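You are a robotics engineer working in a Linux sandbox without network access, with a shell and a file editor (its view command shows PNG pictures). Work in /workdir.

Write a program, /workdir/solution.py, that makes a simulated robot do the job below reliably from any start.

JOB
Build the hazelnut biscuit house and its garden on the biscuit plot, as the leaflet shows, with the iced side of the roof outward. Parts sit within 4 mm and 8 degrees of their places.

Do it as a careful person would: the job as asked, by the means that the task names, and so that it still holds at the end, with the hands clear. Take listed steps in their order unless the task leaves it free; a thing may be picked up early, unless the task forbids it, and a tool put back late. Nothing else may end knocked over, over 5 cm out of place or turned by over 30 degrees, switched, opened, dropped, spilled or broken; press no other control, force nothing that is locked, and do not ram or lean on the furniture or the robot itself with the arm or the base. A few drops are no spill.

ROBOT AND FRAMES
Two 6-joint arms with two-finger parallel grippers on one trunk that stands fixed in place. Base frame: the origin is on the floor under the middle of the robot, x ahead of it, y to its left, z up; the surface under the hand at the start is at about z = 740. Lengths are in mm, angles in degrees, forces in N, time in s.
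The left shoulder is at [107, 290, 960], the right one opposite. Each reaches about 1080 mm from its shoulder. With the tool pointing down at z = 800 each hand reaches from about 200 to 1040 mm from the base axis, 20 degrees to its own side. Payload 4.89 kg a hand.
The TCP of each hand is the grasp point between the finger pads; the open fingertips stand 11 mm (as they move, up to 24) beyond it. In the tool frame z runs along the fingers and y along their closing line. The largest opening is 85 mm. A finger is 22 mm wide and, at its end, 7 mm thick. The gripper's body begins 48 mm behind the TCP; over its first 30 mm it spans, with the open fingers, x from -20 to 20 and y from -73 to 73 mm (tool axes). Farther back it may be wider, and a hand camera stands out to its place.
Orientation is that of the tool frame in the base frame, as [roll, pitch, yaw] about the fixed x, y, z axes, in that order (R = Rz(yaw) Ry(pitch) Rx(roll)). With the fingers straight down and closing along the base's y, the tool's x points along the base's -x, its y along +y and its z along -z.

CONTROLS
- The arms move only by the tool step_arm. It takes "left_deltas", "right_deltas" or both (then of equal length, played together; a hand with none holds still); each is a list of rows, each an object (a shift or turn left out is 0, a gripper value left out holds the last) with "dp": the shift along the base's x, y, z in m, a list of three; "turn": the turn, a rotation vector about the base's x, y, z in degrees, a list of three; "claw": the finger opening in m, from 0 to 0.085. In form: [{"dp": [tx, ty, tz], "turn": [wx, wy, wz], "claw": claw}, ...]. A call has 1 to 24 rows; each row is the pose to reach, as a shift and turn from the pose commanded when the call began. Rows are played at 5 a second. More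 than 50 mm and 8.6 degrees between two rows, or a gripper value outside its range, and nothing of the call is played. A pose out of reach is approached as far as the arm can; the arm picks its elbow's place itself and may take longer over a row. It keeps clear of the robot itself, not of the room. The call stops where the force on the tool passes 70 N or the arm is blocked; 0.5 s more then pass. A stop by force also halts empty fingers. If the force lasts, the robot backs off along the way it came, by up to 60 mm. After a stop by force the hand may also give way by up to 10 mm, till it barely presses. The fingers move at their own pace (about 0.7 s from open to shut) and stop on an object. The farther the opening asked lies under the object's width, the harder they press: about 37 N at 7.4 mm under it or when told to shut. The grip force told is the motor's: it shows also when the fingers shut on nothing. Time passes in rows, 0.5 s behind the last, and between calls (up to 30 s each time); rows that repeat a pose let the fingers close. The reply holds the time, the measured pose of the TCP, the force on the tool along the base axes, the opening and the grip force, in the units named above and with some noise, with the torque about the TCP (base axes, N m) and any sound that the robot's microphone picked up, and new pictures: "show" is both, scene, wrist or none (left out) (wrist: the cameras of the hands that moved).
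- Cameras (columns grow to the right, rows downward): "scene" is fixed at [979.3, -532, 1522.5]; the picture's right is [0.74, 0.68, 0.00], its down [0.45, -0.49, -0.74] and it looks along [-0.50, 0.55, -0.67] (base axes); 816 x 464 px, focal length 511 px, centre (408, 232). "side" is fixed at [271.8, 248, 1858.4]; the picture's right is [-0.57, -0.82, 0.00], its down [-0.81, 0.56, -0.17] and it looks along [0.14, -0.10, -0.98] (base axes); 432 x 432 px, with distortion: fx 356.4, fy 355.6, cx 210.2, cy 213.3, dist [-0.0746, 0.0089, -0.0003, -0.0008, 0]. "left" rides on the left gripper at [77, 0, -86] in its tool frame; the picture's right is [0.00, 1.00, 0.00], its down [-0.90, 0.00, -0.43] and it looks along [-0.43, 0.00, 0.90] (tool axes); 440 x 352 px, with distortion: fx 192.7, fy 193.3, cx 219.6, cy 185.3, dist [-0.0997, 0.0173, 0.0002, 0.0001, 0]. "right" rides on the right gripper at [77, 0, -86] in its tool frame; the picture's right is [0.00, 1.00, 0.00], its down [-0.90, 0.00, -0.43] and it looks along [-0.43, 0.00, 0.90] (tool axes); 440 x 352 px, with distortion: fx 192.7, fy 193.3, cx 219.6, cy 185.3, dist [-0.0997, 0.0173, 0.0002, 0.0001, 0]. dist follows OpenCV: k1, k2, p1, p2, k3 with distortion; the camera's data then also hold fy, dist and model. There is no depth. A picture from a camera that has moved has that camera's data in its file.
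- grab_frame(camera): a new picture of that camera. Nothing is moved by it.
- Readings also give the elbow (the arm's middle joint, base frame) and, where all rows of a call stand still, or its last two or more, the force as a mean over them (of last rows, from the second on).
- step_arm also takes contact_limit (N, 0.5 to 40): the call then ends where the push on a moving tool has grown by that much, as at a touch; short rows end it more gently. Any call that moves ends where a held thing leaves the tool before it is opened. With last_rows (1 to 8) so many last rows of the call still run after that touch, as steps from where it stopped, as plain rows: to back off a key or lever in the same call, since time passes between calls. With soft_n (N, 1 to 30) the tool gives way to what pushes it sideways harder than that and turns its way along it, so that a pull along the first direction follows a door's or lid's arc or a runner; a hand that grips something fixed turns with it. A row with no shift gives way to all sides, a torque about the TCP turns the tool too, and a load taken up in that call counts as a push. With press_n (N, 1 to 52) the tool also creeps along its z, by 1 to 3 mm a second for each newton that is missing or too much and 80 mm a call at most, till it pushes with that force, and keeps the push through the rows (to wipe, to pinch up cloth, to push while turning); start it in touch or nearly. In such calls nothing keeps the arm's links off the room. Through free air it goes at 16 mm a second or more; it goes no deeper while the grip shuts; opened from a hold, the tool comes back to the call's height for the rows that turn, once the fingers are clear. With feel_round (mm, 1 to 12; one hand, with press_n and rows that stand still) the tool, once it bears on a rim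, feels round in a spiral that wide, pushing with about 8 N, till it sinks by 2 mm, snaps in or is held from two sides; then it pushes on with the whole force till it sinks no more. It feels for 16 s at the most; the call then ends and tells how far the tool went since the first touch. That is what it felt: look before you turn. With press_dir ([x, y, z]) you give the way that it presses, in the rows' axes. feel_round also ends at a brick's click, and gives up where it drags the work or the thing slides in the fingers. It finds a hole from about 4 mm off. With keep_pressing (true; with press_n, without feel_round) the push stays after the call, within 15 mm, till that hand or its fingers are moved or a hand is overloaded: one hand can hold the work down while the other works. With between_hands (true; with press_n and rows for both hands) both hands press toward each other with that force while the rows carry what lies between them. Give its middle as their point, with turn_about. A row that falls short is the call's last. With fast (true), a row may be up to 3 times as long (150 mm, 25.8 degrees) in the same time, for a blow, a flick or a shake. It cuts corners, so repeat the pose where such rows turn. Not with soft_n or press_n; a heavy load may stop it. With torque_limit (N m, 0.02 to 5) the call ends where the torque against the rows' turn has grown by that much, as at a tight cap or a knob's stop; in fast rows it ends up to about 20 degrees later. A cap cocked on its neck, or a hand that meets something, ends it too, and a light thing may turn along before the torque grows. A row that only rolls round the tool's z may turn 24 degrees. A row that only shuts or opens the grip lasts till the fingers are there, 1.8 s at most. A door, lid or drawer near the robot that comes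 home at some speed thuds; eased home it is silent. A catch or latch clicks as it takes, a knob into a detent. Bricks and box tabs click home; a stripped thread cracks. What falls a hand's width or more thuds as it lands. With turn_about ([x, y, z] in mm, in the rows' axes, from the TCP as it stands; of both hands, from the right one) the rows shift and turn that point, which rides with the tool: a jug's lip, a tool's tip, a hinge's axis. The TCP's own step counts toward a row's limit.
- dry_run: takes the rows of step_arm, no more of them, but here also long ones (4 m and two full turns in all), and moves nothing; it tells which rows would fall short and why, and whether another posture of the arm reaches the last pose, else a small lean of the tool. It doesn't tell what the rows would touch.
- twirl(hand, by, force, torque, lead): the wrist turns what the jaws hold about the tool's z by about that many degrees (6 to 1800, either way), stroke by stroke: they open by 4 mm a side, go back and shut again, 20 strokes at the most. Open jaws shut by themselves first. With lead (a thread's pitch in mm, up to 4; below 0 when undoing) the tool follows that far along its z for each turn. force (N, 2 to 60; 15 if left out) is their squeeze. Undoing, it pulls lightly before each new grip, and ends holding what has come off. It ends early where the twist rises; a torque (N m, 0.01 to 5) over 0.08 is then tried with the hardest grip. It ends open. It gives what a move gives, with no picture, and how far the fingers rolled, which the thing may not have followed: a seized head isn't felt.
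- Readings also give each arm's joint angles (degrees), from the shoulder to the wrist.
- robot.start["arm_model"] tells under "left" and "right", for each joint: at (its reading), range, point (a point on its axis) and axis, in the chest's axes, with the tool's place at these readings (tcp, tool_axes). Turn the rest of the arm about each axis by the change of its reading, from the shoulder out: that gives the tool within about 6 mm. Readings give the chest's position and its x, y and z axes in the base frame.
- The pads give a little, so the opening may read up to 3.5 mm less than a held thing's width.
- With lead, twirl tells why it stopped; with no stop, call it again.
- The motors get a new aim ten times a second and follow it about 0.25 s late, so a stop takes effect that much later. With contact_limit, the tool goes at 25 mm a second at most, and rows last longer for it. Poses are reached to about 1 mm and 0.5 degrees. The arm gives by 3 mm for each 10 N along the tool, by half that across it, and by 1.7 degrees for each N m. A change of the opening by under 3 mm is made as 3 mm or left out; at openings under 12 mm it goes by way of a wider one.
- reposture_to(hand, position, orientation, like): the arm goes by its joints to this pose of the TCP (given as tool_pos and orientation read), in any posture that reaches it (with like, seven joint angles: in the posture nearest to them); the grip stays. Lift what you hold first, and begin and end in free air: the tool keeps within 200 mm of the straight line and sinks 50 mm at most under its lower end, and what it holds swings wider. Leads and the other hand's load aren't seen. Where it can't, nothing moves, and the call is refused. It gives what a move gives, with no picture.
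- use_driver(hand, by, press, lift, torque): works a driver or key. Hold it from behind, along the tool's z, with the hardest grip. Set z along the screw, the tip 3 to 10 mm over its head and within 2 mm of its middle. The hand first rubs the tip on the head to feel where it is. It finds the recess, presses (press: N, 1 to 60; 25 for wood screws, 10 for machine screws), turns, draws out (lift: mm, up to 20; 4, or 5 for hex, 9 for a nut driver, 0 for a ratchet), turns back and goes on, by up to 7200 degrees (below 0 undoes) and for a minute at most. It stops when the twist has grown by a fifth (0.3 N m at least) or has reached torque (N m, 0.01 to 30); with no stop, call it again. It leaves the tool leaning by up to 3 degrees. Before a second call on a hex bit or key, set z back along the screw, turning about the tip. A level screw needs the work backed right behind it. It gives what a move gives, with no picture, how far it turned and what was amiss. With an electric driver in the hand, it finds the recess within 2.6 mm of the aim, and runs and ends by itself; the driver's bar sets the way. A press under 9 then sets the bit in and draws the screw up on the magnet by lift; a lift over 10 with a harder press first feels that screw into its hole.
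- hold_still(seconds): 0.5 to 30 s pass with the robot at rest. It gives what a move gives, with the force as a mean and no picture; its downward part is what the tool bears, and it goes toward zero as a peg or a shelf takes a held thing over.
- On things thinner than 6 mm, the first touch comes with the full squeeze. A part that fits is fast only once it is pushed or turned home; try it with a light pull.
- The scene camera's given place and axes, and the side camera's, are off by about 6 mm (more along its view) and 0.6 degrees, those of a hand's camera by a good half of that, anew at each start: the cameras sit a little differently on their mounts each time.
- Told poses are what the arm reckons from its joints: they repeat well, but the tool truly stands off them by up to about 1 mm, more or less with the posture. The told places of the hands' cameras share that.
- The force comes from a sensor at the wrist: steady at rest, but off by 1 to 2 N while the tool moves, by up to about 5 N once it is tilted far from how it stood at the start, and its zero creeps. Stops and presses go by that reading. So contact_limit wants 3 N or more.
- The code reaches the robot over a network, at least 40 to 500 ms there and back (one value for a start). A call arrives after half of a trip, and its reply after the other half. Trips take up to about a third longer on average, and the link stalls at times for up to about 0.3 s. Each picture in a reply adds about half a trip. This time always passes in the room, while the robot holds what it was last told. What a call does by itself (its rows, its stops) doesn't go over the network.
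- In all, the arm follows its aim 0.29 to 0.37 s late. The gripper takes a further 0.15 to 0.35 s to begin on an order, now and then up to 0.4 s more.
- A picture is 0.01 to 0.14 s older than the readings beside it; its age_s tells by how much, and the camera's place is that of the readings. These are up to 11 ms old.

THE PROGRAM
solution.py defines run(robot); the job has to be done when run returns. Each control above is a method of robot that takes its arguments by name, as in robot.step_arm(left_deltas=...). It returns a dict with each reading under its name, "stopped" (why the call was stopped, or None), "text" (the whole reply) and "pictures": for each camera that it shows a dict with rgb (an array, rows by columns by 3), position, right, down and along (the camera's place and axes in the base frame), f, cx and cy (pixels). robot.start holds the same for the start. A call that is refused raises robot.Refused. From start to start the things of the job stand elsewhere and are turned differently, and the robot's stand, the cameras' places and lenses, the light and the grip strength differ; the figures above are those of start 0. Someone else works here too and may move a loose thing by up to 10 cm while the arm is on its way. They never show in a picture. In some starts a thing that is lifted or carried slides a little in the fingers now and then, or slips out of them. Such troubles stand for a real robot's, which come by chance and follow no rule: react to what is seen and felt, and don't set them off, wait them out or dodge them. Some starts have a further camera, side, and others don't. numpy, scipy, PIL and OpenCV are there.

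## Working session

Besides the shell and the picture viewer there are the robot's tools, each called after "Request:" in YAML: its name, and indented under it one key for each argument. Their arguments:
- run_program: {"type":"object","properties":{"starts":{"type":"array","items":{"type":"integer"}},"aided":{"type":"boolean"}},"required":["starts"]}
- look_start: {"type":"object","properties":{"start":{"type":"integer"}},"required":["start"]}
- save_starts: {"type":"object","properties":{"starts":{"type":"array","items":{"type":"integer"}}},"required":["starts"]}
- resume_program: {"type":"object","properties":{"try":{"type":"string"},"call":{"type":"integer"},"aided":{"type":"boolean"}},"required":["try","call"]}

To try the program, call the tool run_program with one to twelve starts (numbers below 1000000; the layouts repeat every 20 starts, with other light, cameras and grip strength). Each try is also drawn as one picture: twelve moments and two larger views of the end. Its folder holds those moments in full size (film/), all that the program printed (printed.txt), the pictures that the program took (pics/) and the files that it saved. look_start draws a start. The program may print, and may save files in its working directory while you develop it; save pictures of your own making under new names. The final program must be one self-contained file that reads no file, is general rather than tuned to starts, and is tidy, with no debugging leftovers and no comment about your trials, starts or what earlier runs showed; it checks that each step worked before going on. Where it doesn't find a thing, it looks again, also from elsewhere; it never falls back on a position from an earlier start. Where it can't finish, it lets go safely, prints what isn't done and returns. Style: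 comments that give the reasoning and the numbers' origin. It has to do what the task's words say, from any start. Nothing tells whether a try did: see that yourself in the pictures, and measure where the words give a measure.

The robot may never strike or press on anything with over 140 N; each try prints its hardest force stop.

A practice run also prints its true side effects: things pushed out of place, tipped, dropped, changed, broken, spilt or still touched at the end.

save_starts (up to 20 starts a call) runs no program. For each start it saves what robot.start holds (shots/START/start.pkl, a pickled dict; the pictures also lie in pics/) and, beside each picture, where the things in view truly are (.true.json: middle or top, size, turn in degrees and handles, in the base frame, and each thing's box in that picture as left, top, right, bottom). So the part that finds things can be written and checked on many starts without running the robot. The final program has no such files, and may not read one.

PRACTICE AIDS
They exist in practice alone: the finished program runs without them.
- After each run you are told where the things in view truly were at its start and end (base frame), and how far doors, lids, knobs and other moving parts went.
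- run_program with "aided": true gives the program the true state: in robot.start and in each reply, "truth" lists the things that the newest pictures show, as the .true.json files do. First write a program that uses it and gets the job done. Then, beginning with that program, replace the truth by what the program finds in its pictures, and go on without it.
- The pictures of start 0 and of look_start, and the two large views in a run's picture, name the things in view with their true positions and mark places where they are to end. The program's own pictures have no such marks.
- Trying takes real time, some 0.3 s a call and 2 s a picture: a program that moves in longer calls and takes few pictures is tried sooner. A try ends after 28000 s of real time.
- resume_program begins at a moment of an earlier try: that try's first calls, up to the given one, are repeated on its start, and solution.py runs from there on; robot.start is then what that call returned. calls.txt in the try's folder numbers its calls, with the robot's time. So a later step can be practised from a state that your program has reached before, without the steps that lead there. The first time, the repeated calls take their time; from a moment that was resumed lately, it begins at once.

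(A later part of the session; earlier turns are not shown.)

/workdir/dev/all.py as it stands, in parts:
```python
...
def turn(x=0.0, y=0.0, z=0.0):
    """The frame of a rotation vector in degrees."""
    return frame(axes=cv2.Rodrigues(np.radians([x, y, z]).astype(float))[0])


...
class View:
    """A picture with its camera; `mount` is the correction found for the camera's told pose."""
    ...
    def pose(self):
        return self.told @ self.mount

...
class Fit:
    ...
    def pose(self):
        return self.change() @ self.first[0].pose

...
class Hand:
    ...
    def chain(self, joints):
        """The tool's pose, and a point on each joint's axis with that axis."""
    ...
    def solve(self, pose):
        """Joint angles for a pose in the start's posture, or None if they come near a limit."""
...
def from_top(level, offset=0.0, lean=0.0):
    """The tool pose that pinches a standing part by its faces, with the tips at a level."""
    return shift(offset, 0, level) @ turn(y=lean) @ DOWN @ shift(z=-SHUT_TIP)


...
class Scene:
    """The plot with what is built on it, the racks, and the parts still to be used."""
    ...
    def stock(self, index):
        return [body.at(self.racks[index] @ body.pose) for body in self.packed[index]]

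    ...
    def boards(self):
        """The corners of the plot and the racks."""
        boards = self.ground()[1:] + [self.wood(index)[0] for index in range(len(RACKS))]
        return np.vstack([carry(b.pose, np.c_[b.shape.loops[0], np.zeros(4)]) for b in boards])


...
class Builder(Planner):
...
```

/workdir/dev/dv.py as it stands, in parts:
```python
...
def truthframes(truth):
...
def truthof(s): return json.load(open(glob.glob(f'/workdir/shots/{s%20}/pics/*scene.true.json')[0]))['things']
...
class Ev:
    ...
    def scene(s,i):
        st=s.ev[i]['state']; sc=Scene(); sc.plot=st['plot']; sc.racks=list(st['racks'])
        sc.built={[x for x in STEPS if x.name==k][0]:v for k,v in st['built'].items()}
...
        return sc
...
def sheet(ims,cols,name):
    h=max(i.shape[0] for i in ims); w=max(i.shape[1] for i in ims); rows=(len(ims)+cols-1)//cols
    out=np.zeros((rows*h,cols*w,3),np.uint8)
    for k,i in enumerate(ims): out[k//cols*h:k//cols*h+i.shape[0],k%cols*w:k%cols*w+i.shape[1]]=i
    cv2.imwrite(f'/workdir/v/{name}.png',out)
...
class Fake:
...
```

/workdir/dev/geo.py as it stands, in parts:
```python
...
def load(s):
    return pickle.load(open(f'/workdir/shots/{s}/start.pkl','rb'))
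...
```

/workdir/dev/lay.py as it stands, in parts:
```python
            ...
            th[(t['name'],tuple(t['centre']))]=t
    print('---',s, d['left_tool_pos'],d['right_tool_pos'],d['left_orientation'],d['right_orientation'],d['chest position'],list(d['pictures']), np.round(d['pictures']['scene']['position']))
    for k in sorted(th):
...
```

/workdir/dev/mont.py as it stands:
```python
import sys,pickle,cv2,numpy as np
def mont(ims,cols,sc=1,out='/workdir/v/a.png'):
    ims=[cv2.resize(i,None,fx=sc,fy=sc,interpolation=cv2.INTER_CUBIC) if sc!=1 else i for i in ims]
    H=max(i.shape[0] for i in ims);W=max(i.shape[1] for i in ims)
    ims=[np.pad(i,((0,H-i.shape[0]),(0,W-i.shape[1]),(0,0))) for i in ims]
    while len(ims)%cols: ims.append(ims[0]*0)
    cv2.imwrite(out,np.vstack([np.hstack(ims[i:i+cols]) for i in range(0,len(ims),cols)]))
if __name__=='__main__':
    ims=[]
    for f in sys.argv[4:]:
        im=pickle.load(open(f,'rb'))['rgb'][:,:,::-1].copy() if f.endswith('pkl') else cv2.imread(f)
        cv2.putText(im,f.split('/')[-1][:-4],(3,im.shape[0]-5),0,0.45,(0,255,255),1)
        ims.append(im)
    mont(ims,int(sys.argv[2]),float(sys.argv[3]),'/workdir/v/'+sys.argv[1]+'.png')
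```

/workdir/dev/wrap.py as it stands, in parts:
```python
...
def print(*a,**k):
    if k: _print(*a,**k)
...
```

```bash
cd /workdir/dev; cat parts/78_choose.py parts/80_build.py
```

```text
# ----------------------------------------------------------------------------- choosing holds

Hold = collections.namedtuple("Hold", "merit hand grasp tool")


def best_first(holds):
    return sorted(holds, key=lambda hold: -hold.merit)


class Planner(Eyes):
    def __init__(self, robot):
        super().__init__(robot)
        self.failed = []                            # tool poses at which a pick has failed

    def placings(self, step):
        """The holds that fit at a part's place, with room to let go."""
        scene, holds = self.scene, []
        target, obstacles = part(step.kind, scene.plot @ step.release), scene.obstacles()
        for grasp, flip in itertools.product(placing_grasps(step), symmetries(target)):
            tool = target.pose @ flip @ grasp.pose
            if tool[2, 2] > -0.5:
                continue
            room = min(obstacles.clearance(tool, grasp.width + slack) for slack in (0, step.slack))
            eye = carry(inverse(scene.plot) @ tool, (90, 0, 0))     # over the plot it sees more of it
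            for hand in self.hands:
                if room >= 0 and self.usable(hand, tool, grasp.width, obstacles, 0):
                    merit = (grasp.merit + min(room, 4) - np.linalg.norm(eye[:2]) / 100
                             - hand.strain(tool, moved(tool, (0, 0, step.entry + 45))))
                    holds += [Hold(merit, hand, grasp, tool)] * bool(np.isfinite(merit))
        return best_first(holds)

    def picks(self, body, grasps):
        """The holds, of those given with their turned twins, that fit on a part where it is: (given, hold)."""
        obstacles, picks = self.scene.obstacles([body]), []
        for given, flip in itertools.product(grasps, symmetries(body)):
            grasp = given.turned(flip)
            tool = body.pose @ grasp.pose
            if tool[2, 2] > -0.45 or obstacles.clearance(tool, grasp.width) < 0.3:
                continue
            down, *above = (obstacles.clearance(grasp.backed(tool, by), grasp.open) for by in (0, 4, 18, 35))
            if min(down, *above) < 0.3:
                continue
            failures = sum(abs(tool - old)[:3, :3].max() < 0.15 and np.linalg.norm((tool - old)[:3, 3]) < 8
                           for old in self.failed)
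            for hand in self.hands:
                if self.usable(hand, tool, grasp.open, obstacles, 0):
                    merit = (min(*above, 4) - 3 * failures + hand.sign * tool[1, 3] / 200
                             - hand.strain(tool, grasp.backed(tool, 60)))
                    picks += [(given, Hold(merit, hand, grasp, tool))] * bool(np.isfinite(merit))
        return picks

    def direct(self, bodies, placings):
        """The best spare part that one hand can both pick and place: (part, pick, placing), or None."""
        choices = []
        for body in bodies:
            for given, pick in self.picks(body, list(dict.fromkeys(placing.grasp for placing in placings))):
                for placing in (p for p in placings if p.grasp is given and p.hand is pick.hand):
                    way = pick.hand.stance(placing.tool) - pick.hand.stance(pick.tool)
                    effort = (np.linalg.norm(way[:2]) + 3 * abs(way[5])) / 200
                    choices.append((placing.merit + pick.merit - effort, body, pick, placing))
        return max(choices, key=lambda choice: choice[0])[1:] if choices else None

    def rescues(self, body):
        """All holds that fit on a fallen part."""
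        return best_first(pick._replace(merit=pick.merit + pick.grasp.merit - 4 * pick.tool[2, 2])
                          for _, pick in self.picks(body, rescue_grasps(body.kind)))

    def clearing(self, body, picks):
        """How to lay a part flat at a roomy spot nearby: (pick, the tool's pose there), or None."""
        obstacles, flat = self.scene.obstacles([body]), laid_flat(body)
        points = carry(flat.pose, thinned(body.shape.core, 150))
        offsets = grid(span(300, 10), span(300, 10), [0])
        cells = obstacles.cells(points + offsets[:, None])
        under = obstacles.heights(0)[cells]
        level = under.max(1)
        costs = (level - np.percentile(under, 35, axis=1) + 100 * (obstacles.margins()[cells] == 0).mean(1)
                 + np.linalg.norm(offsets, axis=1) / 30 + (level - TABLE) / 10
                 + sum(np.minimum(obstacles.heights(margin)[cells].max(1) - level, 25) for margin in (16, 35)) / 2)
        for k, pick in itertools.product(np.argsort(costs)[:20], picks[:10]):
            lift = level[k] - carry(flat.pose, body.shape.points)[:, 2].min()
            tool = moved(flat.pose @ pick.grasp.pose, offsets[k] + UP * lift)
            if self.usable(pick.hand, tool, pick.grasp.open, obstacles, 0) and pick.hand.strain(tool) < 4:
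                return pick, tool
        return None

    def relay(self, body, picks, placings):
        """How one hand picks up a fallen part and the other takes it over: (pick, give, take, placing), or None."""
        pairs = [(pick, placing.grasp.turned(flip), placing) for pick in picks[:60] for placing in placings[:40]
                 for flip in symmetries(body) if pick.hand is not placing.hand]
        pairs = [(pick, grasp, placing) for pick, grasp, placing in pairs
                 if -0.75 < pick.grasp.pose[:3, 2] @ grasp.pose[:3, 2] < 0.7]        # 45 to 140 degrees apart
        pairs.sort(key=lambda pair: -pair[0].merit - pair[2].merit / 2)
        room = functools.lru_cache(None)(room_beside)
        for least in (6, 3):
            fitting = (pair for pair in pairs[:2500] if room(pair[0].grasp, pair[1]) >= least)
            for pick, grasp, placing in itertools.islice(fitting, 12):
                pose = self.meeting(body, pick, grasp, placing)
                if pose is not None:
                    return (pick, pick._replace(tool=pose @ pick.grasp.pose),
                            Hold(0, placing.hand, grasp, pose @ grasp.pose), placing)
        return None

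    def meeting(self, body, pick, grasp, placing):
        """The part's pose for a handover: low over a free spot, each hand leaning in from its own side."""
        giver, taker, obstacles = pick.hand, placing.hand, self.scene.obstacles([body])
        heights, hazard = obstacles.heights(15), obstacles.hazards()
        a, b = pick.grasp.pose[:3, 2], grasp.pose[:3, 2]
        middle, across = unit(a + b), unit(a - b)
        own = frame(body.shape.centre, np.c_[across, np.cross(middle, across), middle])
        upright = frame(axes=[[0, taker.sign, 0], [taker.sign, 0, 0], [0, 0, -1]])
        outline = thinned(body.shape.points, 80)
        cloud = np.vstack([outline] + [carry(g.pose, gripper_points(g.open)[::4]) for g in (pick.grasp, grasp)])
        spots, options = grid(np.arange(380, 760, 40), span(400, 40), [0]), []
        for roll, pitch, yaw in itertools.product(span(15, 15), span(20, 20), span(70, 35)):
            pose = turn(z=yaw) @ turn(roll) @ turn(y=pitch) @ upright @ inverse(own)
            points = carry(pose, cloud) + spots[:, None]
            cells = obstacles.cells(points)
            lifts = (heights[cells] + 22 - points[..., 2]).max(1)
            costs = ((lifts + points[:, :80, 2].min(1) - TABLE) / 25 + hazard[cells][:, :80].mean(1)
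                     + cdist(spots[:, :2], [pick.tool[:2, 3], placing.tool[:2, 3]]).sum(1) / 300
                     + (abs(roll) + abs(pitch) + abs(yaw) / 2) / 40)
            options += [(costs[k], moved(pose, spots[k] + (0, 0, lifts[k]))) for k in np.argsort(costs)[:30]]
        for _, pose in sorted(options, key=lambda option: option[0])[:500:2]:
            give, take = pose @ pick.grasp.pose, pose @ grasp.pose
            if (giver.strain(give) < 3 and taker.strain(take) < 3 and self.apart(taker, take, give) > 20
                    and all(self.usable(hand, tool @ shift(z=-back), 40, obstacles, 8)
                            for hand, tool in ((giver, give), (taker, take)) for back in (0, 100))
                    and self.can_meet(giver, give, taker, take)):
                return pose
        return None

    def can_meet(self, giver, give, taker, take):
        """Asks the robot whether its parked arms can come to these poses, one after the other."""
        def line(hand, pose):
            return list(stance_poses(np.linspace(hand.stance(), hand.stance(pose), 9)[1:]))

        first = line(giver, give) + [give] * 9
        second = [taker.pose] * 8 + line(taker, take @ shift(z=-70)) + [take]
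        return "fall short" not in self.robot.dry_run(**giver.rows(first), **taker.rows(second))["text"]


def room_beside(give, take):
    """The least gap between two hands on one part, as the one comes and the other leaves."""
    def gap(standing, width, moving, ways):
        hand = [Body("hand", shape, standing.pose) for shape in gripper_shapes(round(width))]
        near = Obstacles(hand, -1e4, np.zeros((1, 3)))
        return min(near.clearance(moving.backed(moving.pose, by), moving.open) for by in ways)

    least = gap(give, give.width, take, (0,))
    return least if least < 3 else min(least, gap(give, give.width, take, (15, 35)),
                                       gap(take, take.width, give, (0, 12, 30)))


# ----------------------------------------------------------------------------- building

# Where to try, across and along the pads, after landing on a rim.  Slots are 1 mm wider than the
# panels and their tabs are chamfered lengthwise; the rods have half a millimetre all round.
PANEL_PROBES = [(0, 0), (0, 0), (0.7, 0), (-0.7, 0), (0, 1.2), (0, -1.2), (1.4, 0), (-1.4, 0), (0.9, 1.5),
                (-0.9, -1.5), (0.9, -1.5), (-0.9, 1.5), (2.1, 0), (-2.1, 0), (0, 3), (0, -3), (0, 0)]
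ROD_PROBES = [(0, 0), (0, 1.1), (0, -1.1), (0.9, 0.55), (-0.9, -0.55), (0.9, -0.55), (-0.9, 0.55), (0, 0),
              *ring(0, 0, 2.0, 10), (0, 0), *ring(0, 0, 3.0, 14)]


class Builder(Planner):
    def grip(self, hand, kind, grasp):
        """Closes the jaws a little more at each try, till they hold the part lightly.

        Biscuit dents from 28 N on and the wafer rods from about half of that.  Asked 1.7 mm under
        a thing's width the jaws give 5 to 19 N; within a millimetre of it, 3 to 6 N.
        """
        under, enough = (0.8, 2.5) if kind in RODS else (1.7, 3.5)
        while under < 5:
            hand.fingers(grasp.width - under)
            if hand.squeeze > enough:
                return grasp.width - 4.5 < hand.opening < grasp.width + 2
            under += 0.2 if hand.squeeze > 1 else 0.7
            hand.fingers(grasp.open)
        return False

    def seize(self, hold, body):
        """Looks closely at a part, in a rack, loose or in the other hand, then comes down on it and grips it."""
        scene, (_, hand, grasp, tool) = self.scene, hold
        screens = self.other(hand).bodies()[1:] if self.other(hand).load else []
        rack, entry = scene.rack_of(body)
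        views = self.close_views(hand, tool, grasp.open)
        self.failed.append(tool)
        fit = self.fit_spare(views, body, screens) if views else None
        if fit is None or fit.support < 0.3:
            if fit is None or screens or (rack is not None and self.rack_has_moved(rack)):
                raise Trouble(f"the {body.kind} is not seen where it should be")
            raise Astray(f"the {body.kind} is not where it was", body)
        seen, obstacles = body.at(fit.pose), scene.among(scene.bodies([body]) + screens)
        if body.kind == "roof" and entry is not None and icing(views, seen, obstacles.bodies) < -0.05:
            entry.pose = entry.pose @ turn(z=180)
            raise Trouble("the roof panel faces the other way")
        if body in scene.loose:
            body.pose = seen.pose = settled(seen, obstacles).pose
        tool = seen.pose @ grasp.pose
        if obstacles.clearance(tool, grasp.open) < -1:
            raise Trouble(f"there is no room for the fingers at the {body.kind}")
        above = grasp.backed(tool, grasp.stand_off(body.kind))
        if screens:
            hand.straight(above @ shift(z=-15), above, claw=grasp.open)
        else:
            self.travel(hand, above, grasp.open)
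        hand.feel((tool, 20), limit=5)
        if np.linalg.norm((hand.pose - tool)[:3, 3]) > 2:
            hand.straight(above)
            raise Trouble(f"the fingers met something on their way to the {body.kind}")
        if not self.grip(hand, body.kind, grasp):
            hand.fingers(grasp.open)
            hand.straight(above)
            raise Trouble(f"the {body.kind} was not gripped")
        self.failed.pop()
        # The pads square the part up; only within their plane does it stay as it stood.
        meant = inverse(grasp.pose)
        by, spin = between(meant, inverse(hand.pose) @ seen.pose)
        hand.load, hand.home = part(body.kind, moved(meant, by * (1, 0, 1), spin * (0, 1, 0))), hand.pose
        scene.take(body)

    def pick(self, hold, body):
        """Grips a part and lifts it: straight up, unless it lies under something."""
        hand, loose = hold.hand, body in self.scene.loose
        self.seize(hold, body)
        obstacles, points = self.scene.obstacles(), carry(hand.held.pose, body.shape.points)

        def room(way):
            return way[2] + sum(min(3.0, obstacles.clearance(moved(hand.pose, by * way), hand.opening),
                                    *(other.distance(points + by * way).min() for other in obstacles.bodies))
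                                for by in (5, 12, 22, 35))

        ways = [UP, -hand.pose[:3, 2]] + [unit(np.append(aside, 1)) for aside in ring(0, 0, 1, 8)]
        hand.straight(moved(hand.pose, (max(ways, key=room) if loose else UP) * max(hand.depth + 13, 30)), speed=60)

    def hand_over(self, give, take):
        giver = give.hand
        self.bring(giver, give.tool)
        self.seize(take, giver.held)
        giver.fingers(give.grasp.open)
        clear = give.grasp.backed(giver.pose, give.grasp.stand_off(take.hand.load.kind) + 10)
        giver.straight(clear, clear @ shift(z=-70), speed=80)

    def fetch(self, step):
        """Gets a spare part into a hand so that it can be placed; fallen ones first, as they lie in the way."""
        scene, placings = self.scene, self.placings(step)
        spares = [body for body in scene.spares() if body.kind == step.kind]
        for group in [[body] for body in spares if body in scene.loose] + [spares]:
            choice = self.direct(group, placings)
            if choice is not None:
                body, pick, placing = choice
                self.pick(pick, body)
                return placing
            if group and group[0] in scene.loose:
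                return self.rescue(group[0], placings)
        raise Trouble(f"no hold fits on the {step.kind}")

    def rescue(self, body, placings):
        """Passes a fallen part from hand to hand; if it lies too cramped for that, moves it first."""
        for hand in self.hands:
            self.park(hand)
        picks = self.rescues(body)
        choice = self.relay(body, picks, placings)
        if choice is not None:
            pick, give, take, placing = choice
            self.pick(pick, body)
            self.hand_over(give, take)
            return placing
        choice = self.clearing(body, picks)
        if choice is None:
            raise Astray(f"no hold fits on the {body.kind}", body)
        pick, spot = choice
        self.pick(pick, body)
        pick.hand.home = spot
        raise Trouble(f"the {body.kind} has to be laid down at a better spot")

    def insert(self, hand, step, target):
        """Lowers the held part into its place; where it lands on a rim, it tries a little to the side."""
        out, shut, guessed = self.scene.plot[:3, :3] @ step.way_out, hand.opening, 0.0
        # The camera of the other hand can tell how a panel sits in the fingers, but the dark door
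        # hardly shows against them.
        watched = step.kind not in RODS and step.kind != "door"

        def left():
            # A roof panel that lands on its pegs gives way by prying the jaws apart, 2.4 mm for each one.
            pried = 2.4 * max(hand.opening - shut, 0) if step.kind == "roof" else 0
            return (hand.held.pose - target)[:3, 3] @ out + pried

        for a, b in ROD_PROBES if step.kind in RODS else PANEL_PROBES:
            goal = target @ inverse(hand.load.pose)
            goal = moved(goal, a * goal[:3, 1] + b * unit(np.cross(goal[:3, 1], out)))
            # Slowly where the rim would be met, since a hard touch pushes the part up between the pads.
            hand.feel((moved(goal, out * (step.entry + 3)), 20), (moved(goal, out * (step.entry - 2.5)), 5),
                      (moved(goal, -out * (1.5 + min(abs(guessed), 3))), 12), limit=3)
            if left() < min(2.0, step.entry / 4) or step.entry == 0:
                return
            if step.kind == "roof":
                hand.straight(moved(hand.pose, out * (step.entry + 4)), speed=40)
                self.watch(hand)
                continue
            measured = watched and self.watch(hand)
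            if not measured and left() > step.entry - 2.5:
                # Taken for the rim, the touch tells how far the part has slid.
                guessed += left() - step.entry
                hand.load.pose = inverse(hand.pose) @ moved(hand.held.pose, out * (step.entry - left()))
            elif 2 < left() < step.entry - 2.5:
                hand.feel((moved(hand.pose, -out * (left() + 1)), 10), limit=8)
                if measured:
                    self.watch(hand)
            if left() < 2.5:
                return
            hand.straight(moved(hand.pose, out * max(step.entry + 3 - left(), 12)), speed=40)
        raise Trouble(f"the {step.name} does not go in")

    def let_go(self, hand, slack):
        depth = hand.depth
        hand.fingers(hand.opening + slack)
        hand.straight(hand.pose @ shift(z=-depth - 12), speed=40)

    def put_down(self, hand):
        """Sets a held part down where it was gripped, or under that spot, and counts it as lost."""
        try:
            hand.straight(moved(hand.pose, UP * (hand.depth + 20)), speed=60)
            self.bring(hand, moved(hand.home, UP * 30))
        except Astray:
            raise
        except Trouble as trouble:
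            print(f"Setting the {hand.load.kind} down where the hand is: {trouble}.")
        lowest = carry(hand.held.pose, hand.load.shape.points)[:, 2].min()
        hand.feel((moved(hand.pose, UP * (TABLE - lowest)), 15), limit=3)
        self.scene.lost.append(hand.held)
        self.let_go(hand, 7)

    def free_hands(self):
        for hand in self.hands:
            if hand.load is not None:
                self.put_down(hand)
        for hand in self.hands:
            if hand.opening < 78:
                hand.fingers(hand.opening + 5)
            self.back_off(hand)

    def build(self, step):
        scene, plan = self.scene, step.after(self.scene.built)
        _, hand, grasp, tool = self.fetch(plan)
        # The symmetric twin of the place that suits this hold, and the part as that twin sees it.
        target = inverse(scene.plot) @ tool @ inverse(grasp.pose)
        hand.load.pose = min((hand.load.pose @ flip for flip in symmetries(hand.load)),
                             key=lambda pose: abs((pose @ grasp.pose)[:3, :3] - np.eye(3)).sum())
        above = scene.plot[:3, :3] @ step.way_out * (plan.entry + max(hand.depth + 5, 16))
        self.bring(hand, moved(scene.plot @ target @ inverse(hand.load.pose), above))
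        if not self.sight_plot([hand.view()], [hand.held]):
            self.put_down(hand)
            self.seek_plot()
            raise Trouble("the plot was not where it should be")
        self.insert(hand, plan, scene.plot @ target)
        tool = hand.pose
        self.let_go(hand, plan.slack)
        scene.built[step] = step.place
        self.review(self.close_views(hand, tool, grasp.open), step)

    def work(self):
        """Does the leaflet's steps in their order; a part that falls is found and picked up again."""
        scene, troubles, upset, reviews = self.scene, collections.Counter(), False, 0
        searches = collections.Counter()
        while True:
            step = next((step for step in STEPS if step not in scene.built), None)
            try:
                if upset:
                    self.free_hands()
                    upset = False
                if scene.lost:
                    searches[scene.lost[-1]] += 1
                    if searches[scene.lost[-1]] > 3:
                        return
                    self.find(scene.lost[-1], searches[scene.lost[-1]] - 1)
                elif step is not None:
                    troubles[step] += 1
                    if troubles[step] > 10:
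                        return
                    self.build(step)
                elif reviews < 2:
                    reviews += 1
                    views = self.look_about(carry(scene.plot, (0, 0, 30)), 270, 38, 45 * reviews)
                    self.sight_plot(views)
                    self.review(views)
                    if not scene.lost:
                        return
                else:
                    return
            except Trouble as trouble:
                print(f"{'Review' if step is None else step.name.capitalize()}: {trouble}.")
                if isinstance(trouble, Astray):
                    scene.mislay(trouble.body)
                troubles["freeing"] += upset
                if troubles["freeing"] > 10:
                    return
                upset = True


def run(robot):
    builder = Builder(robot)
    try:
        builder.survey()
        builder.work()
        for hand in builder.hands:
            builder.park(hand)
    except Trouble as trouble:
        print(f"Stopped: {trouble}.")
    missing = [step.name for step in STEPS if step not in builder.scene.built]
    print("Not done: " + ", ".join(missing) + "." if missing else "The house and its garden are built.")
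```

```bash
cd /workdir/dev; cat dv.py mk.sh wrap.py extra.py t8.py; ls; ls /workdir /workdir/shots | head -60
```

```text
import sys,glob,pickle,json,time
import numpy as np, cv2
np.set_printoptions(precision=2,suppress=True,linewidth=170)
_src=''.join(open(f).read() for f in sorted(glob.glob('/workdir/dev/parts/*.py')))
exec(compile(_src,'/workdir/dev/all.py','exec'))
open('/workdir/dev/all.py','w').write(_src)
sys.path.insert(0,'/workdir/dev')
from mont import mont
def L(f): return pickle.load(open(f if f.startswith('/') else '/workdir/runs/'+f+'.pkl','rb'))
def toolpose(r,h): return frame(r[h+'_tool_pos'],Rotation.from_euler('xyz',r[h+'_orientation'],degrees=True).as_matrix())
def oldview(f,mounts=None):
    p=L(f); r=p['reading']
    h=min(('left','right'),key=lambda h:np.linalg.norm(carry(toolpose(r,h),[77,0,-86])-p['position']))
    v=View(p,np.eye(4) if mounts is None else mounts[h],[(toolpose(r,h),r[h+'_gripper_width'])]); v.hand=h; v.reading=r; v.truth=p.get('truth')
    return v
def canvas(v,sc=3,mask=False):
    im=np.clip(v.rgb,0,255).astype(np.uint8)[:,:,::-1].copy()
    if mask: im[v.clear<.5,0]=140
    return cv2.resize(im,None,fx=sc,fy=sc,interpolation=cv2.INTER_CUBIC)
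def dots(im,uv,sc=3,col=(255,0,0),r=1):
    for u in uv:
        if abs(u).max()<2000: cv2.circle(im,tuple(int(x) for x in np.round(((u+.5)*sc-.5)*16)),r*16,col,-1,cv2.LINE_AA,4)
def wire(im,v,b,others=(),sc=3,col=(255,0,0)):
    P=carry(b.pose,b.shape.points); o=v.pose[:3,3]; d=P-o; n=np.linalg.norm(d,axis=1)
    dep,_=first_hits([b]+[x for x in others if x is not b],o,d/n[:,None])
    dots(im,v.project(P[dep>n-2]),sc,col)
def rect(v,T,ur,vr,S=5,g=10):
    a,b=np.meshgrid(np.arange(ur[0],ur[1],1/S),np.arange(vr[1],vr[0],-1/S))
    m=v.project(carry(T,np.stack([a,b,0*a],-1))).astype(np.float32)
    im=cv2.remap(np.clip(v.rgb,0,255).astype(np.uint8)[:,:,::-1],m,None,cv2.INTER_LANCZOS4)
    if g:
        ov=im.copy()
        for x in range(int(np.ceil(ur[0]/g))*g,ur[1],g): cv2.line(ov,(int((x-ur[0])*S),0),(int((x-ur[0])*S),im.shape[0]),(255,0,0),1)
        for y in range(int(np.ceil(vr[0]/g))*g,vr[1],g): cv2.line(ov,(0,int((vr[1]-y)*S)),(im.shape[1],int((vr[1]-y)*S)),(255,0,0),1)
        im=cv2.addWeighted(im,.7,ov,.3,0)
        for x in range(int(np.ceil(ur[0]/(2*g)))*2*g,ur[1],2*g): cv2.putText(im,str(x),(int((x-ur[0])*S)+2,12),0,.4,(0,0,255))
        for y in range(int(np.ceil(vr[0]/(2*g)))*2*g,vr[1],2*g): cv2.putText(im,str(y),(2,int((vr[1]-y)*S)-2),0,.4,(0,0,255))
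    return im
def truthframes(truth):
    g=lambda n:sorted([np.array(t['centre']) for t in truth if t['name']==n],key=lambda c:c[0])
    w=g('biscuit wall')[0];gw=g('window gable')[0]
    ya=np.degrees(np.arctan2(gw[1]-w[1],gw[0]-w[0])); ca=(w+gw)/2
    cr=g('fir tree crown'); po=g('gate post')
    cc=(cr[0]+cr[1])/2
    d=cc-po[0]; yb=np.degrees(np.arctan2(d[1],d[0])-np.arctan2(-80,255))
    pl=[t for t in truth if t['name']=='biscuit plot'][0]
    return shift(*pl['centre'][:2],760)@turn(z=pl['yaw']),shift(ca[0],ca[1],748)@turn(z=ya),shift(cc[0],cc[1],748)@turn(z=yb)@shift(-127.5)
def truthof(s): return json.load(open(glob.glob(f'/workdir/shots/{s%20}/pics/*scene.true.json')[0]))['things']
def rackparts(A,B):
    S=lambda x,y,z: shift(x,y,z)@turn(z=-90)
    a=[('wall',S(-127.5,0,9)),('wall',S(-76.5,0,9)),('roof',S(-25.5,0,48.5)),('roof',S(25.5,0,48.5)),('doorway gable',S(76.5,0,0)),('window gable',S(127.5,0,0)),('chimney',S(97,-102,9))]
    b=[('roll',shift(-127.5,-32,16)@turn(90)),('door',S(-76.5,-35,9)),('post',S(-127.5,80,9)),('post',S(-76.5,80,9))]+[(k,S(x,y,z)) for k,x,z in (('fence',-25.5,9),('fence',25.5,9),('foot',76.5,9),('crown',127.5,0)) for y in (-50,50)]
    return [part(k,A@T) for k,T in a],[part(k,B@T) for k,T in b]
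def pixrays(v,step=1):
    H,W=v.rgb.shape[:2]; uv=grid(np.arange(0,H,step),np.arange(0,W,step))[:,::-1]
    K=np.array([[v.focal[0],0,v.middle[0]],[0,v.focal[1],v.middle[1]],[0,0,1]])
    n=cv2.undistortPointsIter(np.ascontiguousarray(uv).reshape(-1,1,2),K,v.distortion,None,None,(3,30,1e-9)).reshape(-1,2)
    return unit(np.c_[n,np.ones(len(n))])@v.pose[:3,:3].T,(len(range(0,H,step)),len(range(0,W,step)))
class Ev:
    """recorded pictures of a run with the builder's state"""
    def __init__(s,run):
        d=pickle.load(open(glob.glob(f'/workdir/runs/{run}/events.pkl')[0],'rb')); s.ev=d['events']; s.start=d['start']
    def view(s,i,mount=None):
        e=s.ev[i]; p=dict(e['picture']); p['rgb']=cv2.imdecode(np.frombuffer(p['rgb'],np.uint8),1); h=e['cam']; r=e['readings']
        if h not in('left','right'): return View(p)
        k=int(h=='left')
        v=View(p,e['state']['mounts'][k] if mount is None else mount,[(toolpose(r,h),r[h+'_gripper_width'])],e['state']['tints'][k]); v.tool=toolpose(r,h); v.hand=h
        ld=e['state']['loads'][k]; v.load=ld and part(ld[0],v.tool@ld[1]); v.truth=e['truth']; v.e=e
        return v
    def scene(s,i):
        st=s.ev[i]['state']; sc=Scene(); sc.plot=st['plot']; sc.racks=list(st['racks'])
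        sc.built={[x for x in STEPS if x.name==k][0]:v for k,v in st['built'].items()}
        sc.packed=[[part(*x) for x in p] for p in st['packed']]; sc.loose=[Body(x[0],SHAPES[x[0].replace('junk ','')],x[1]) for x in st['loose']]; sc.lost=[part(*x) for x in st.get('lost',[])]
        return sc
    def draw(s,i,sc=2,wires=True,mask=False):
        v=s.view(i); im=canvas(v,sc,mask); bs=s.scene(i).bodies()+([v.load] if getattr(v,'load',None) else [])
        if wires:
            for b in bs:
                if b.kind not in('rack','board'): wire(im,v,b,bs,sc,(255,0,0))
        cv2.putText(im,f"{i} {s.ev[i]['step']} {s.ev[i]['by'][-3:-1]}",(5,18),0,.55,(0,0,255),2)
        return im
def sheet(ims,cols,name):
    h=max(i.shape[0] for i in ims); w=max(i.shape[1] for i in ims); rows=(len(ims)+cols-1)//cols
    out=np.zeros((rows*h,cols*w,3),np.uint8)
    for k,i in enumerate(ims): out[k//cols*h:k//cols*h+i.shape[0],k%cols*w:k%cols*w+i.shape[1]]=i
    cv2.imwrite(f'/workdir/v/{name}.png',out)
def put(h,pose,w):
    j=np.zeros(7); j[h.real]=h.solve(pose)
    h.readings.update({h.side+'_tool_pos':pose[:3,3],h.side+'_orientation':Rotation.from_matrix(pose[:3,:3]).as_euler('xyz',degrees=True),h.side+'_gripper_width':w,h.side+'_joint angles':j})
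class Fake:
    def __init__(s,start): s.start=start
    def dry_run(s,**k): return {'text':'ok'}
    class Refused(Exception): pass
def builder(E,i):
    b=Builder(Fake(E.start)); b.scene=E.scene(i); b.hands[0].readings.update(E.ev[i]['readings']); st=E.ev[i]['state']
    for h,m,t,l in zip(b.hands,st['mounts'],st['tints'],st['loads']): h.mount=m; h.tint=t; h.load=l and part(*l)
    return b
def crops(views,body,known,sc=3,half=None,wires=True):
    ims=[]
    for v in views:
        im=canvas(v,sc)
        if wires:
            for p in pieces([body]): wire(im,v,p,known,sc)
        h=half or int(sc*(body.shape.radius+12)*v.focal[0]/np.linalg.norm(body.centre-v.pose[:3,3]))
        c=((v.project(body.centre)+.5)*sc); 
        ims.append(cv2.resize(cv2.getRectSubPix(im,(2*h,2*h),(float(c[0]),float(c[1]))),(250,250),interpolation=cv2.INTER_AREA))
    return ims
_EV={}
def case(a):
    """builder at the moment after a find; the found part is loose"""
    r,i=a.split(':'); i=int(i); r=r.replace('s','_start')
    if r not in _EV: _EV.clear(); _EV[r]=Ev(r)
    E=_EV[r]; b=builder(E,min(i+1,len(E.ev)-1)); sc=b.scene
    body=([x for x in sc.lost+sc.loose if 'junk' not in x.kind] or sc.loose)[-1]
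    if body in sc.lost: sc.lost.remove(body); sc.loose.append(body)
    body.kind=body.kind.replace('junk ','')
    for h in b.hands: put(h,stance_poses([350, 430 * h.sign, TABLE + 360, 0, 0, 0])[0],85); h.load=None
    step=[s for s in STEPS if s.name==E.ev[i]['step']][0]
    return E,b,body,step.after(sc.built)
#!/bin/bash
# mk.sh dev [extra file]: program + logging wrapper ; mk.sh : the program alone
cd /workdir/dev
if [ "$1" = dev ]; then (cat parts/*.py; sed "/^#EXTRA/r ${2:-/dev/null}" wrap.py) > ../solution.py; else cat parts/*.py > ../solution.py; fi
python3 -m py_compile ../solution.py && wc -l ../solution.py
# development wrapper: logging and recording around the real program
import sys, pickle, traceback, time, os
np.set_printoptions(precision=2, suppress=True, linewidth=200)
LOG=open('log.txt','w'); EVENTS=[]; STATE={}
def log(*a):
    b=STATE.get('b'); print('%7.1f'%(b.hands[0].readings['clock'] if b else 0),*a,file=LOG); LOG.flush()
def snapshot(b):
    s=b.scene
    return dict(plot=s.plot,built={k.name:v for k,v in s.built.items()},racks=list(s.racks),packed=[[(x.kind,x.pose) for x in p] for p in s.packed],
                loose=[(x.kind,x.pose) for x in s.loose],lost=[(x.kind,x.pose) for x in s.lost],mounts=[h.mount for h in b.hands],tints=[h.tint for h in b.hands],loads=[h.load and (h.load.kind,h.load.pose) for h in b.hands])
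def callers(n=4):
    return [f.name for f in traceback.extract_stack()[:-2] if f.name not in ('wrapped','<listcomp>','<genexpr>')][-n:]
class Proxy:
    def __init__(s,r): s.r=r; s.start=r.start; s.Refused=r.Refused; s.n=0
    def __getattr__(s,name):
        def wrapped(**kw):
            rep=getattr(s.r,name)(**kw); s.n+=1
            if name=='step_arm':
                side='left' if 'left_deltas' in kw else 'right'; rows=kw[side+'_deltas']
                log('   #%d'%s.n,side[0],'/'.join(callers(3)),len(rows),'dp',np.array(rows[-1]['dp'])*1000,{k:v for k,v in kw.items() if 'deltas' not in k} or '','->',np.array(rep[side+'_tool_pos']),np.array(rep[side+'_orientation']),'F',np.array(rep[side+'_force']),'w',rep[side+'_gripper_width'],rep[side+'_gripper_force'],rep['stopped'] or '', [l for l in rep['text'].split('\n') if 'sound' in l or 'heard' in l] or '')
            if rep.get('pictures'):
                b=STATE['b']
                for cam,p in rep['pictures'].items():
                    q=dict(p); q['rgb']=cv2.imencode('.png',np.asarray(p['rgb'],np.uint8))[1].tobytes()
                    EVENTS.append(dict(call=s.n,cam=cam,picture=q,readings={k:v for k,v in b.hands[0].readings.items() if k not in('pictures','arm_model','text','truth')},truth=rep.get('truth'),state=snapshot(b),by=callers(),step=STATE.get('step')))
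                    STATE['truth']=rep.get('truth')
                    log('   #%d'%s.n,'picture',len(EVENTS)-1,cam,'/'.join(callers()))
            return rep
        return wrapped
def patch(cls,name,after=None,before=None):
    old=getattr(cls,name)
    def wrapped(self,*a,**k):
        if before: before(self,*a,**k)
        r=old(self,*a,**k)
        if after: after(r,self,*a,**k)
        return r
    setattr(cls,name,wrapped)
patch(Arms,'__init__',after=lambda r,b,*a:STATE.update(b=b))
patch(Builder,'build',before=lambda b,step,*a:(STATE.update(step=step.name),log('=====',step.name)))
patch(Fit,'refine',after=lambda r,f,*a,**k:log('  fit',callers(3),f.first[0].kind,len(f.first),'step',f.step[:6],f.step[6:] if f.step[6:].any() else '','sup %.2f seen %.0f'%(f.support,f.seen)) if 'locate' not in callers(3) else None)
patch(Trouble,'__init__',before=lambda t,*a:log('!!!!! TROUBLE',a[0]) if a[0]!='out of reach' or 'direct' not in callers(6) else None)
_print=print
def print(*a,**k):
    if k: _print(*a,**k)
    else: log('NOTE',*a); STATE['notes']=STATE.get('notes',0)+1; _print(*a) if STATE['notes']<1 or a[0][:3] in('Not','The','EXC','Sto') and 'is not seen' not in a[0] else None
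_icing=icing
def icing(*a):
    r=_icing(*a); log('  icing',r); return r
TRUE={'wall':'biscuit wall','roof':'roof panel','foot':'fir tree foot','crown':'fir tree crown','post':'gate post','fence':'biscuit fence'}
def _accepted(r,b,views,lost,seen):
    t=[np.array(x['centre'])-seen.centre for x in STATE.get('truth') or [] if x['name']==TRUE.get(seen.kind,seen.kind)]
    log('NOTE found',seen.kind,seen.centre.round(),'up',seen.pose[2,:3].round(2),'err',min(t,key=np.linalg.norm).round(1) if t else None,'pictures to',len(EVENTS)-1)
patch(Eyes,'accept',after=_accepted)
patch(Planner,'relay',after=lambda r,b,*a:log('NOTE relay',r and (r[0].hand.side,round(r[0].grasp.width,1),r[0].grasp.approach.round(1),r[1].tool[:3,3].round())))
#EXTRA
_run=run
def run(robot):
    try: _run(Proxy(robot))
    except BaseException:
        log(traceback.format_exc()); print('EXC at',STATE.get('step'),traceback.format_exc()[-300:])
    finally:
        if STATE.get('given'): _print('given up',STATE['given'])
        pickle.dump(dict(events=EVENTS,start={k:v for k,v in robot.start.items() if k!='pictures'}),open('events.pkl','wb'))
# simulated drops
DROP_P=0.75; FIRST=0
_rng=np.random.default_rng(int.from_bytes(os.urandom(4),'little')); SCHED={'t':None,'done':set()}
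def _plan_drop(b,step):
    SCHED['t']=None
    if step.name not in SCHED['done']:
        SCHED['done'].add(step.name)
        if _rng.random()<DROP_P: SCHED['t']=_rng.uniform(0.6,7.0)
patch(Builder,'build',before=_plan_drop)
_follow=Hand.follow
def follow(self,poses,claw=None,**options):
    if self.load is None or SCHED['t'] is None or 'let_go' in callers(5): return _follow(self,poses,claw,**options)
    t=len(poses)*.2*(0.4 if options else 1)
    if t<SCHED['t']:
        SCHED['t']-=t; return _follow(self,poses,claw,**options)
    k=int(SCHED['t']/t*len(poses)); SCHED['t']=None; w=self.opening
    if k>20:
        if not _follow(self,poses[:k-4],claw,**options): return False
        poses=poses[k-4:]; k=4
    rows=self.rows(poses[:k+3]); key=self.side+'_deltas'
    for r in rows[key][max(k-1,0):]: r['claw']=min(w+4,85)/1000
    log('NOTE SIMULATED DROP',callers(4),k,len(poses))
    self.readings.update(self.robot.step_arm(**rows,**options))
    body,self.load=self.held,None
    self.fingers(w+5)
    raise Astray(f"the {body.kind} slipped out of the fingers", body)
Hand.follow=follow
NEEDS={'wall':('doorway gable','window gable','roof','roll'),'doorway gable':('roof','roll'),'window gable':('roof','roll'),'roof':('roll',),'foot':('crown',)}
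_work=Builder.work
def work(b):
    for _ in range(6):
        _work(b); s=b.scene
        todo=[x for x in STEPS if x not in s.built]
        if not todo: return
        log('NOTE GIVEN UP',todo[0].name); STATE.setdefault('given',[]).append(todo[0].name)
        for x in todo:
            if x is todo[0] or x.kind in NEEDS.get(todo[0].kind,()): STEPS.remove(x)
        for x in s.loose: x.kind='junk '+x.kind if 'junk' not in x.kind else x.kind
        s.lost.clear(); SCHED['t']=None
        try: b.free_hands()
        except Trouble: pass
        s.lost.clear()
Builder.work=work
from dv import *
for s in [int(a) for a in sys.argv[1:]]:
    st=pickle.load(open(f'/workdir/shots/{s}/start.pkl','rb'))
    b=Builder(Fake(st)); P,A,B=truthframes(truthof(s)); sc=b.scene; sc.plot=P; sc.racks=[A,B]
    out=[]
    for step in STEPS:
        t=time.time(); plan=step.after(sc.built)
        pl=b.placings(plan); ch=b.direct([x for x in sc.spares() if x.kind==step.kind],pl)
        if ch is None: out.append(f'<<{step.name} NO HOLD {len(pl)}>>'); sc.built[step]=step.place; continue
        body,pick,pl=ch; hand=pick.hand; t1=time.time()-t
        sc.take(body); o=sc.plot[:3,:3]@step.way_out; ob=sc.obstacles()
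        nv=[sum(any(b.usable(hand,moved(T@shift(-35,y,-60),(0,0,l)),21,ob,12) for l in (0,15,30,50,80)) for y in (45,-45)) for T in (pick.tool,pl.tool)]
        try:
            hand.load=part(step.kind,inverse(pl.grasp.pose)); put(hand,pick.tool,pl.grasp.width); put(hand,moved(pick.tool,(0,0,hand.depth+13)),pl.grasp.width)
            way=ob.low_way(hand,moved(pl.tool,o*(plan.entry+max(hand.depth+5,16)))); rows=paced(way,120)
            js=[hand.solve(p) for p in rows]; bad=sum(j is None for j in js)
            out.append('%s%.0f/%d%s'%(hand.side[0],pl.grasp.merit,len(rows),' WARN %s %d %s'%(step.name,bad,nv) if bad or min(nv)<2 else ''))
        except Trouble as e: out.append(f'<<{step.name} {e}>>')
        hand.load=None; sc.built[step]=step.place
    print(s,' '.join(out),'t %.1f'%t1,flush=True)
AB1.pkl
all.py
ba.py
cal.py
col.pkl
door3.pkl
dv.py
extra.py
gal.py
geo.py
lay.py
leaf.py
lg.sh
lib.py
m1.pkl
mk.sh
mm.pkl
mont.py
nt.py
ortho.py
parts
pf.py
q1.pkl
rect.py
show.py
sm.py
sub.py
t.py
t1.py
t10.py
t2.py
t3.py
t4.py
t5.py
t6.py
t7.py
t8.py
t9.py
wrap.py
/workdir:
__pycache__
dev
pics
runs
shots
solution.py
start0
v

/workdir/shots:
0
1
10
11
12
13
14
15
16
17
18
19
2
3
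4
5
6
7
8
9
```

```bash
cd /workdir/dev; ls ../shots/2/pics; cat > t.py <<'E'
from dv import *
ims=[]
for s in (2,11,12,13,0,7):
    f=glob.glob(f'/workdir/shots/{s}/pics/*scene.png')[0]
    im=cv2.imread(f); im=cv2.resize(im,None,fx=.62,fy=.62,interpolation=cv2.INTER_AREA); cv2.putText(im,str(s),(5,20),0,.7,(0,0,255),2); ims.append(im)
sheet(ims,2,'a')
for s in range(20):
    P,A,B=truthframes(truthof(s)); sc=Scene(); sc.plot=P; sc.racks=[A,B]; b=sc.boards()
    st=pickle.load(open(f'/workdir/shots/{s}/start.pkl','rb'))
    print(s,b[:,:2].min(0).round(),b[:,:2].max(0).round(),st['left_tool_pos'],st['left_elbow'],st['right_tool_pos'],list(st['pictures']), [t['name'] for t in truthof(s) if 'wind' in t['name'] and 'gable' not in t['name']])
E
python3 t.py
```

```text
000_left.json
000_left.png
000_left.true.json
000_right.json
000_right.png
000_right.true.json
000_scene.json
000_scene.png
000_scene.true.json
000_side.json
000_side.png
000_side.true.json
0 [ 345. -431.] [674. 403.] [583.0, 467.6, 1090.6] [81.0, 420.0, 1385.0] [587.0, -183.3, 990.8] ['scene', 'right', 'left', 'side'] []
1 [ 290. -372.] [617. 494.] [460.8, 523.6, 987.4] [4.9, 375.1, 1379.1] [559.9, 6.8, 1073.1] ['scene', 'right', 'left', 'side'] []
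2 [ 442. -481.] [765. 344.] [561.3, 296.1, 1079.6] [72.2, 413.0, 1385.1] [531.4, -178.4, 1024.3] ['scene', 'right', 'left', 'side'] []
3 [ 334. -541.] [665. 344.] [510.7, 231.3, 1090.1] [40.9, 414.9, 1384.8] [546.0, -125.8, 1004.2] ['scene', 'right', 'left', 'side'] []
4 [ 342. -513.] [707. 353.] [616.9, 346.5, 1033.0] [128.0, 419.9, 1379.9] [645.2, -271.1, 983.2] ['scene', 'right', 'left', 'side'] []
5 [ 489. -512.] [833. 344.] [552.0, 275.5, 1019.1] [83.2, 412.9, 1383.9] [591.5, -163.3, 1050.3] ['scene', 'right', 'left', 'side'] []
6 [ 315. -379.] [679. 463.] [531.3, 391.7, 1087.5] [27.0, 405.1, 1384.0] [558.6, -48.1, 1082.3] ['scene', 'right', 'left', 'side'] []
7 [ 330. -594.] [706. 344.] [515.5, 303.4, 1012.0] [41.0, 412.0, 1385.1] [560.1, -241.9, 1008.3] ['scene', 'right', 'left', 'side'] []
8 [ 444. -422.] [768. 465.] [640.3, 465.8, 1017.4] [150.1, 440.9, 1375.0] [548.4, -117.0, 1049.8] ['scene', 'right', 'left', 'side'] []
9 [ 342. -522.] [653. 344.] [517.7, 214.7, 1080.2] [55.1, 414.0, 1385.1] [546.0, -127.1, 1031.9] ['scene', 'right', 'left', 'side'] []
10 [ 342. -459.] [657. 394.] [551.7, 364.6, 1043.0] [58.0, 412.9, 1385.2] [556.6, -62.2, 1054.4] ['scene', 'right', 'left', 'side'] []
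11 [ 388. -465.] [747. 394.] [636.8, 317.3, 1024.0] [153.9, 418.1, 1374.9] [545.9, -127.2, 1038.7] ['scene', 'right', 'left', 'side'] []
12 [ 487. -516.] [834. 344.] [676.1, 414.9, 986.6] [192.0, 441.1, 1364.1] [643.3, -151.8, 1043.6] ['scene', 'right', 'left', 'side'] []
13 [ 442. -478.] [755. 345.] [573.4, 263.8, 1068.3] [94.0, 412.0, 1384.1] [671.2, -248.4, 1042.2] ['scene', 'right', 'left', 'side'] []
14 [ 395. -342.] [713. 490.] [565.9, 431.4, 987.5] [88.9, 421.0, 1383.9] [560.9, 2.9, 1035.0] ['scene', 'right', 'left', 'side'] []
15 [ 340. -536.] [689. 344.] [551.9, 345.9, 1003.5] [73.8, 415.0, 1384.8] [585.9, -188.1, 1057.7] ['scene', 'right', 'left', 'side'] []
16 [ 396. -378.] [754. 445.] [593.9, 463.2, 1076.9] [93.0, 424.0, 1384.0] [560.1, -30.7, 1067.3] ['scene', 'right', 'left', 'side'] []
17 [ 444. -330.] [756. 494.] [561.3, 555.6, 1083.9] [76.1, 421.0, 1385.0] [560.6, 3.0, 1020.3] ['scene', 'right', 'left', 'side'] []
18 [ 353. -392.] [713. 444.] [487.0, 353.6, 1052.1] [-10.0, 402.0, 1379.0] [559.2, -36.4, 1085.1] ['scene', 'right', 'left', 'side'] []
19 [ 386. -504.] [740. 394.] [698.1, 382.9, 990.1] [212.9, 436.0, 1355.8] [663.2, -172.5, 982.2] ['scene', 'right', 'left', 'side'] []
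```

View /workdir/v/a.png

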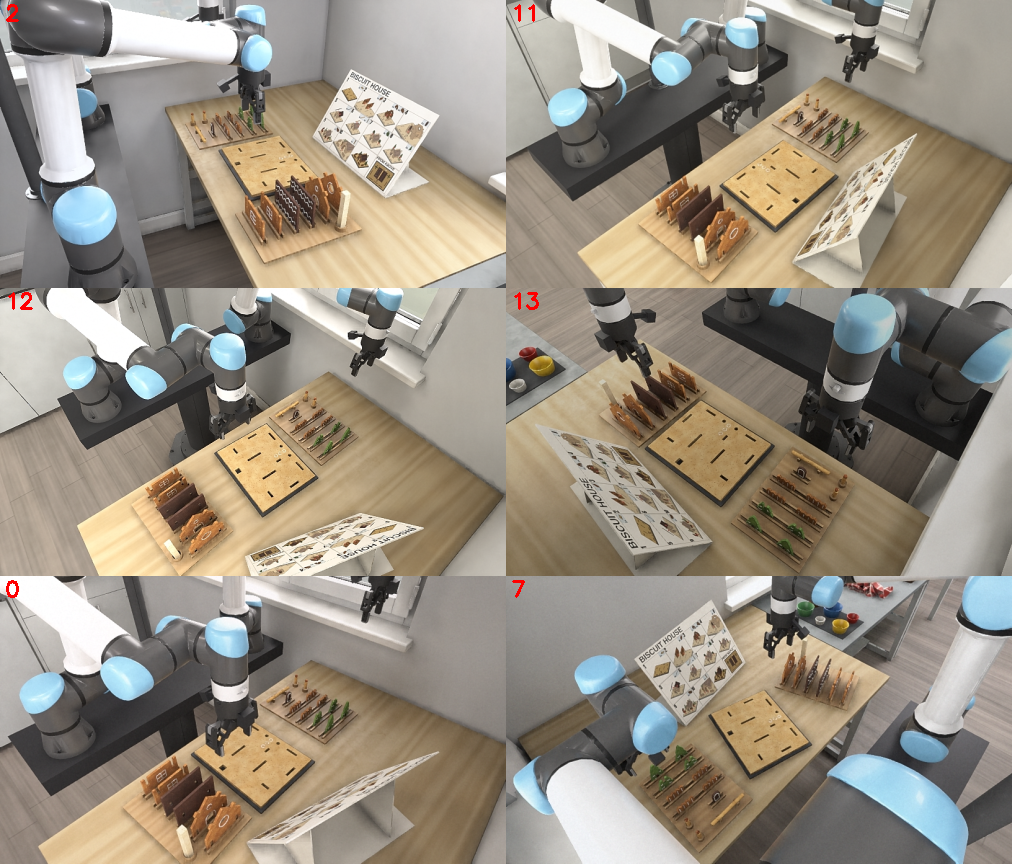

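```bash
cd /workdir/dev; cat > t.py <<'E'
from dv import *
def ray(s,u,v):
    st=pickle.load(open(f'/workdir/shots/{s}/start.pkl','rb')); V=View(st['pictures']['scene'])
    d=V.pose[:3,:3]@np.array([(u/.62-V.middle[0])/V.focal[0],(v/.62-V.middle[1])/V.focal[1],1]); return V.pose[:3,3],d
def atz(s,u,v,z): o,d=ray(s,u,v); return (o+d*(z-o[2])/d[2]).round()
print('table corners',atz(12,328,372-288,740),atz(12,503,497-288,740),atz(11,826-506,77,740),atz(11,1010-506,170,740),atz(0,311,660-576,740),atz(0,503,770-576,740),atz(2,166,107,740),atz(2,325,80,740))
for z in (900,950,1000,1050):
    print(z,atz(12,415,378-288,z),atz(12,300,312-288,z),atz(11,917-506,66,z),atz(11,800-506,18,z),atz(0,414,637-576,z),atz(2,20,72,z),atz(2,200,58,z))
E
python3 t.py
cat > t.py <<'E'
from dv import *
import itertools
for s in range(20):
    st=pickle.load(open(f'/workdir/shots/{s}/start.pkl','rb'))
    b=Builder(Fake(st)); P,A,B=truthframes(truthof(s)); sc=b.scene; sc.plot=P; sc.racks=[A,B]; h=b.hands[1]; m=sc.boards()[:,1].max()
    out=[]
    for body in sc.stock(1):
        if body.kind=='roll': T=body.pose@turn(y=-90)@from_top(-4)
        else: T=body.pose@from_top(12)
        best=[]
        for f in (0,180):
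            j=h.solve(T@turn(z=f))
            if j is not None:
                p=h.chain(j)[1]; best.append((p[3,1]-m,p[3,2],p[4,1]-m,p[5,1]-m))
        out.append(best[0])
    print(s,np.max(out,0).round())
print(h.pivots,h.axes,h.chain(h.solve(T))[1],T[:3,3])
E
python3 t.py
```

```text
table corners [466. 535. 740.] [1304.  534.  740.] [315. 602. 740.] [1141.  576.  740.] [306. 600. 740.] [1128.  467.  740.] [393. 519. 740.] [1228.  512.  740.]
900 [811. 623. 900.] [181. 595. 900.] [666. 714. 900.] [ 49. 720. 900.] [654. 808. 900.] [-178.  780.  900.] [603. 650. 900.]
950 [828. 559. 950.] [236. 532. 950.] [694. 631. 950.] [112. 637. 950.] [680. 700. 950.] [-154.  634.  950.] [567. 513. 950.]
1000 [ 845.  494. 1000.] [ 291.  469. 1000.] [ 721.  548. 1000.] [ 176.  554. 1000.] [ 706.  592. 1000.] [-129.  488. 1000.] [ 532.  377. 1000.]
1050 [ 862.  430. 1050.] [ 346.  407. 1050.] [ 749.  465. 1050.] [ 239.  470. 1050.] [ 732.  485. 1050.] [-105.  341. 1050.] [ 496.  241. 1050.]Traceback (most recent call last):
  File "/workdir/dev/t.py", line 15, in <module>
    out.append(best[0])
               ~~~~^^^
IndexError: list index out of range
```

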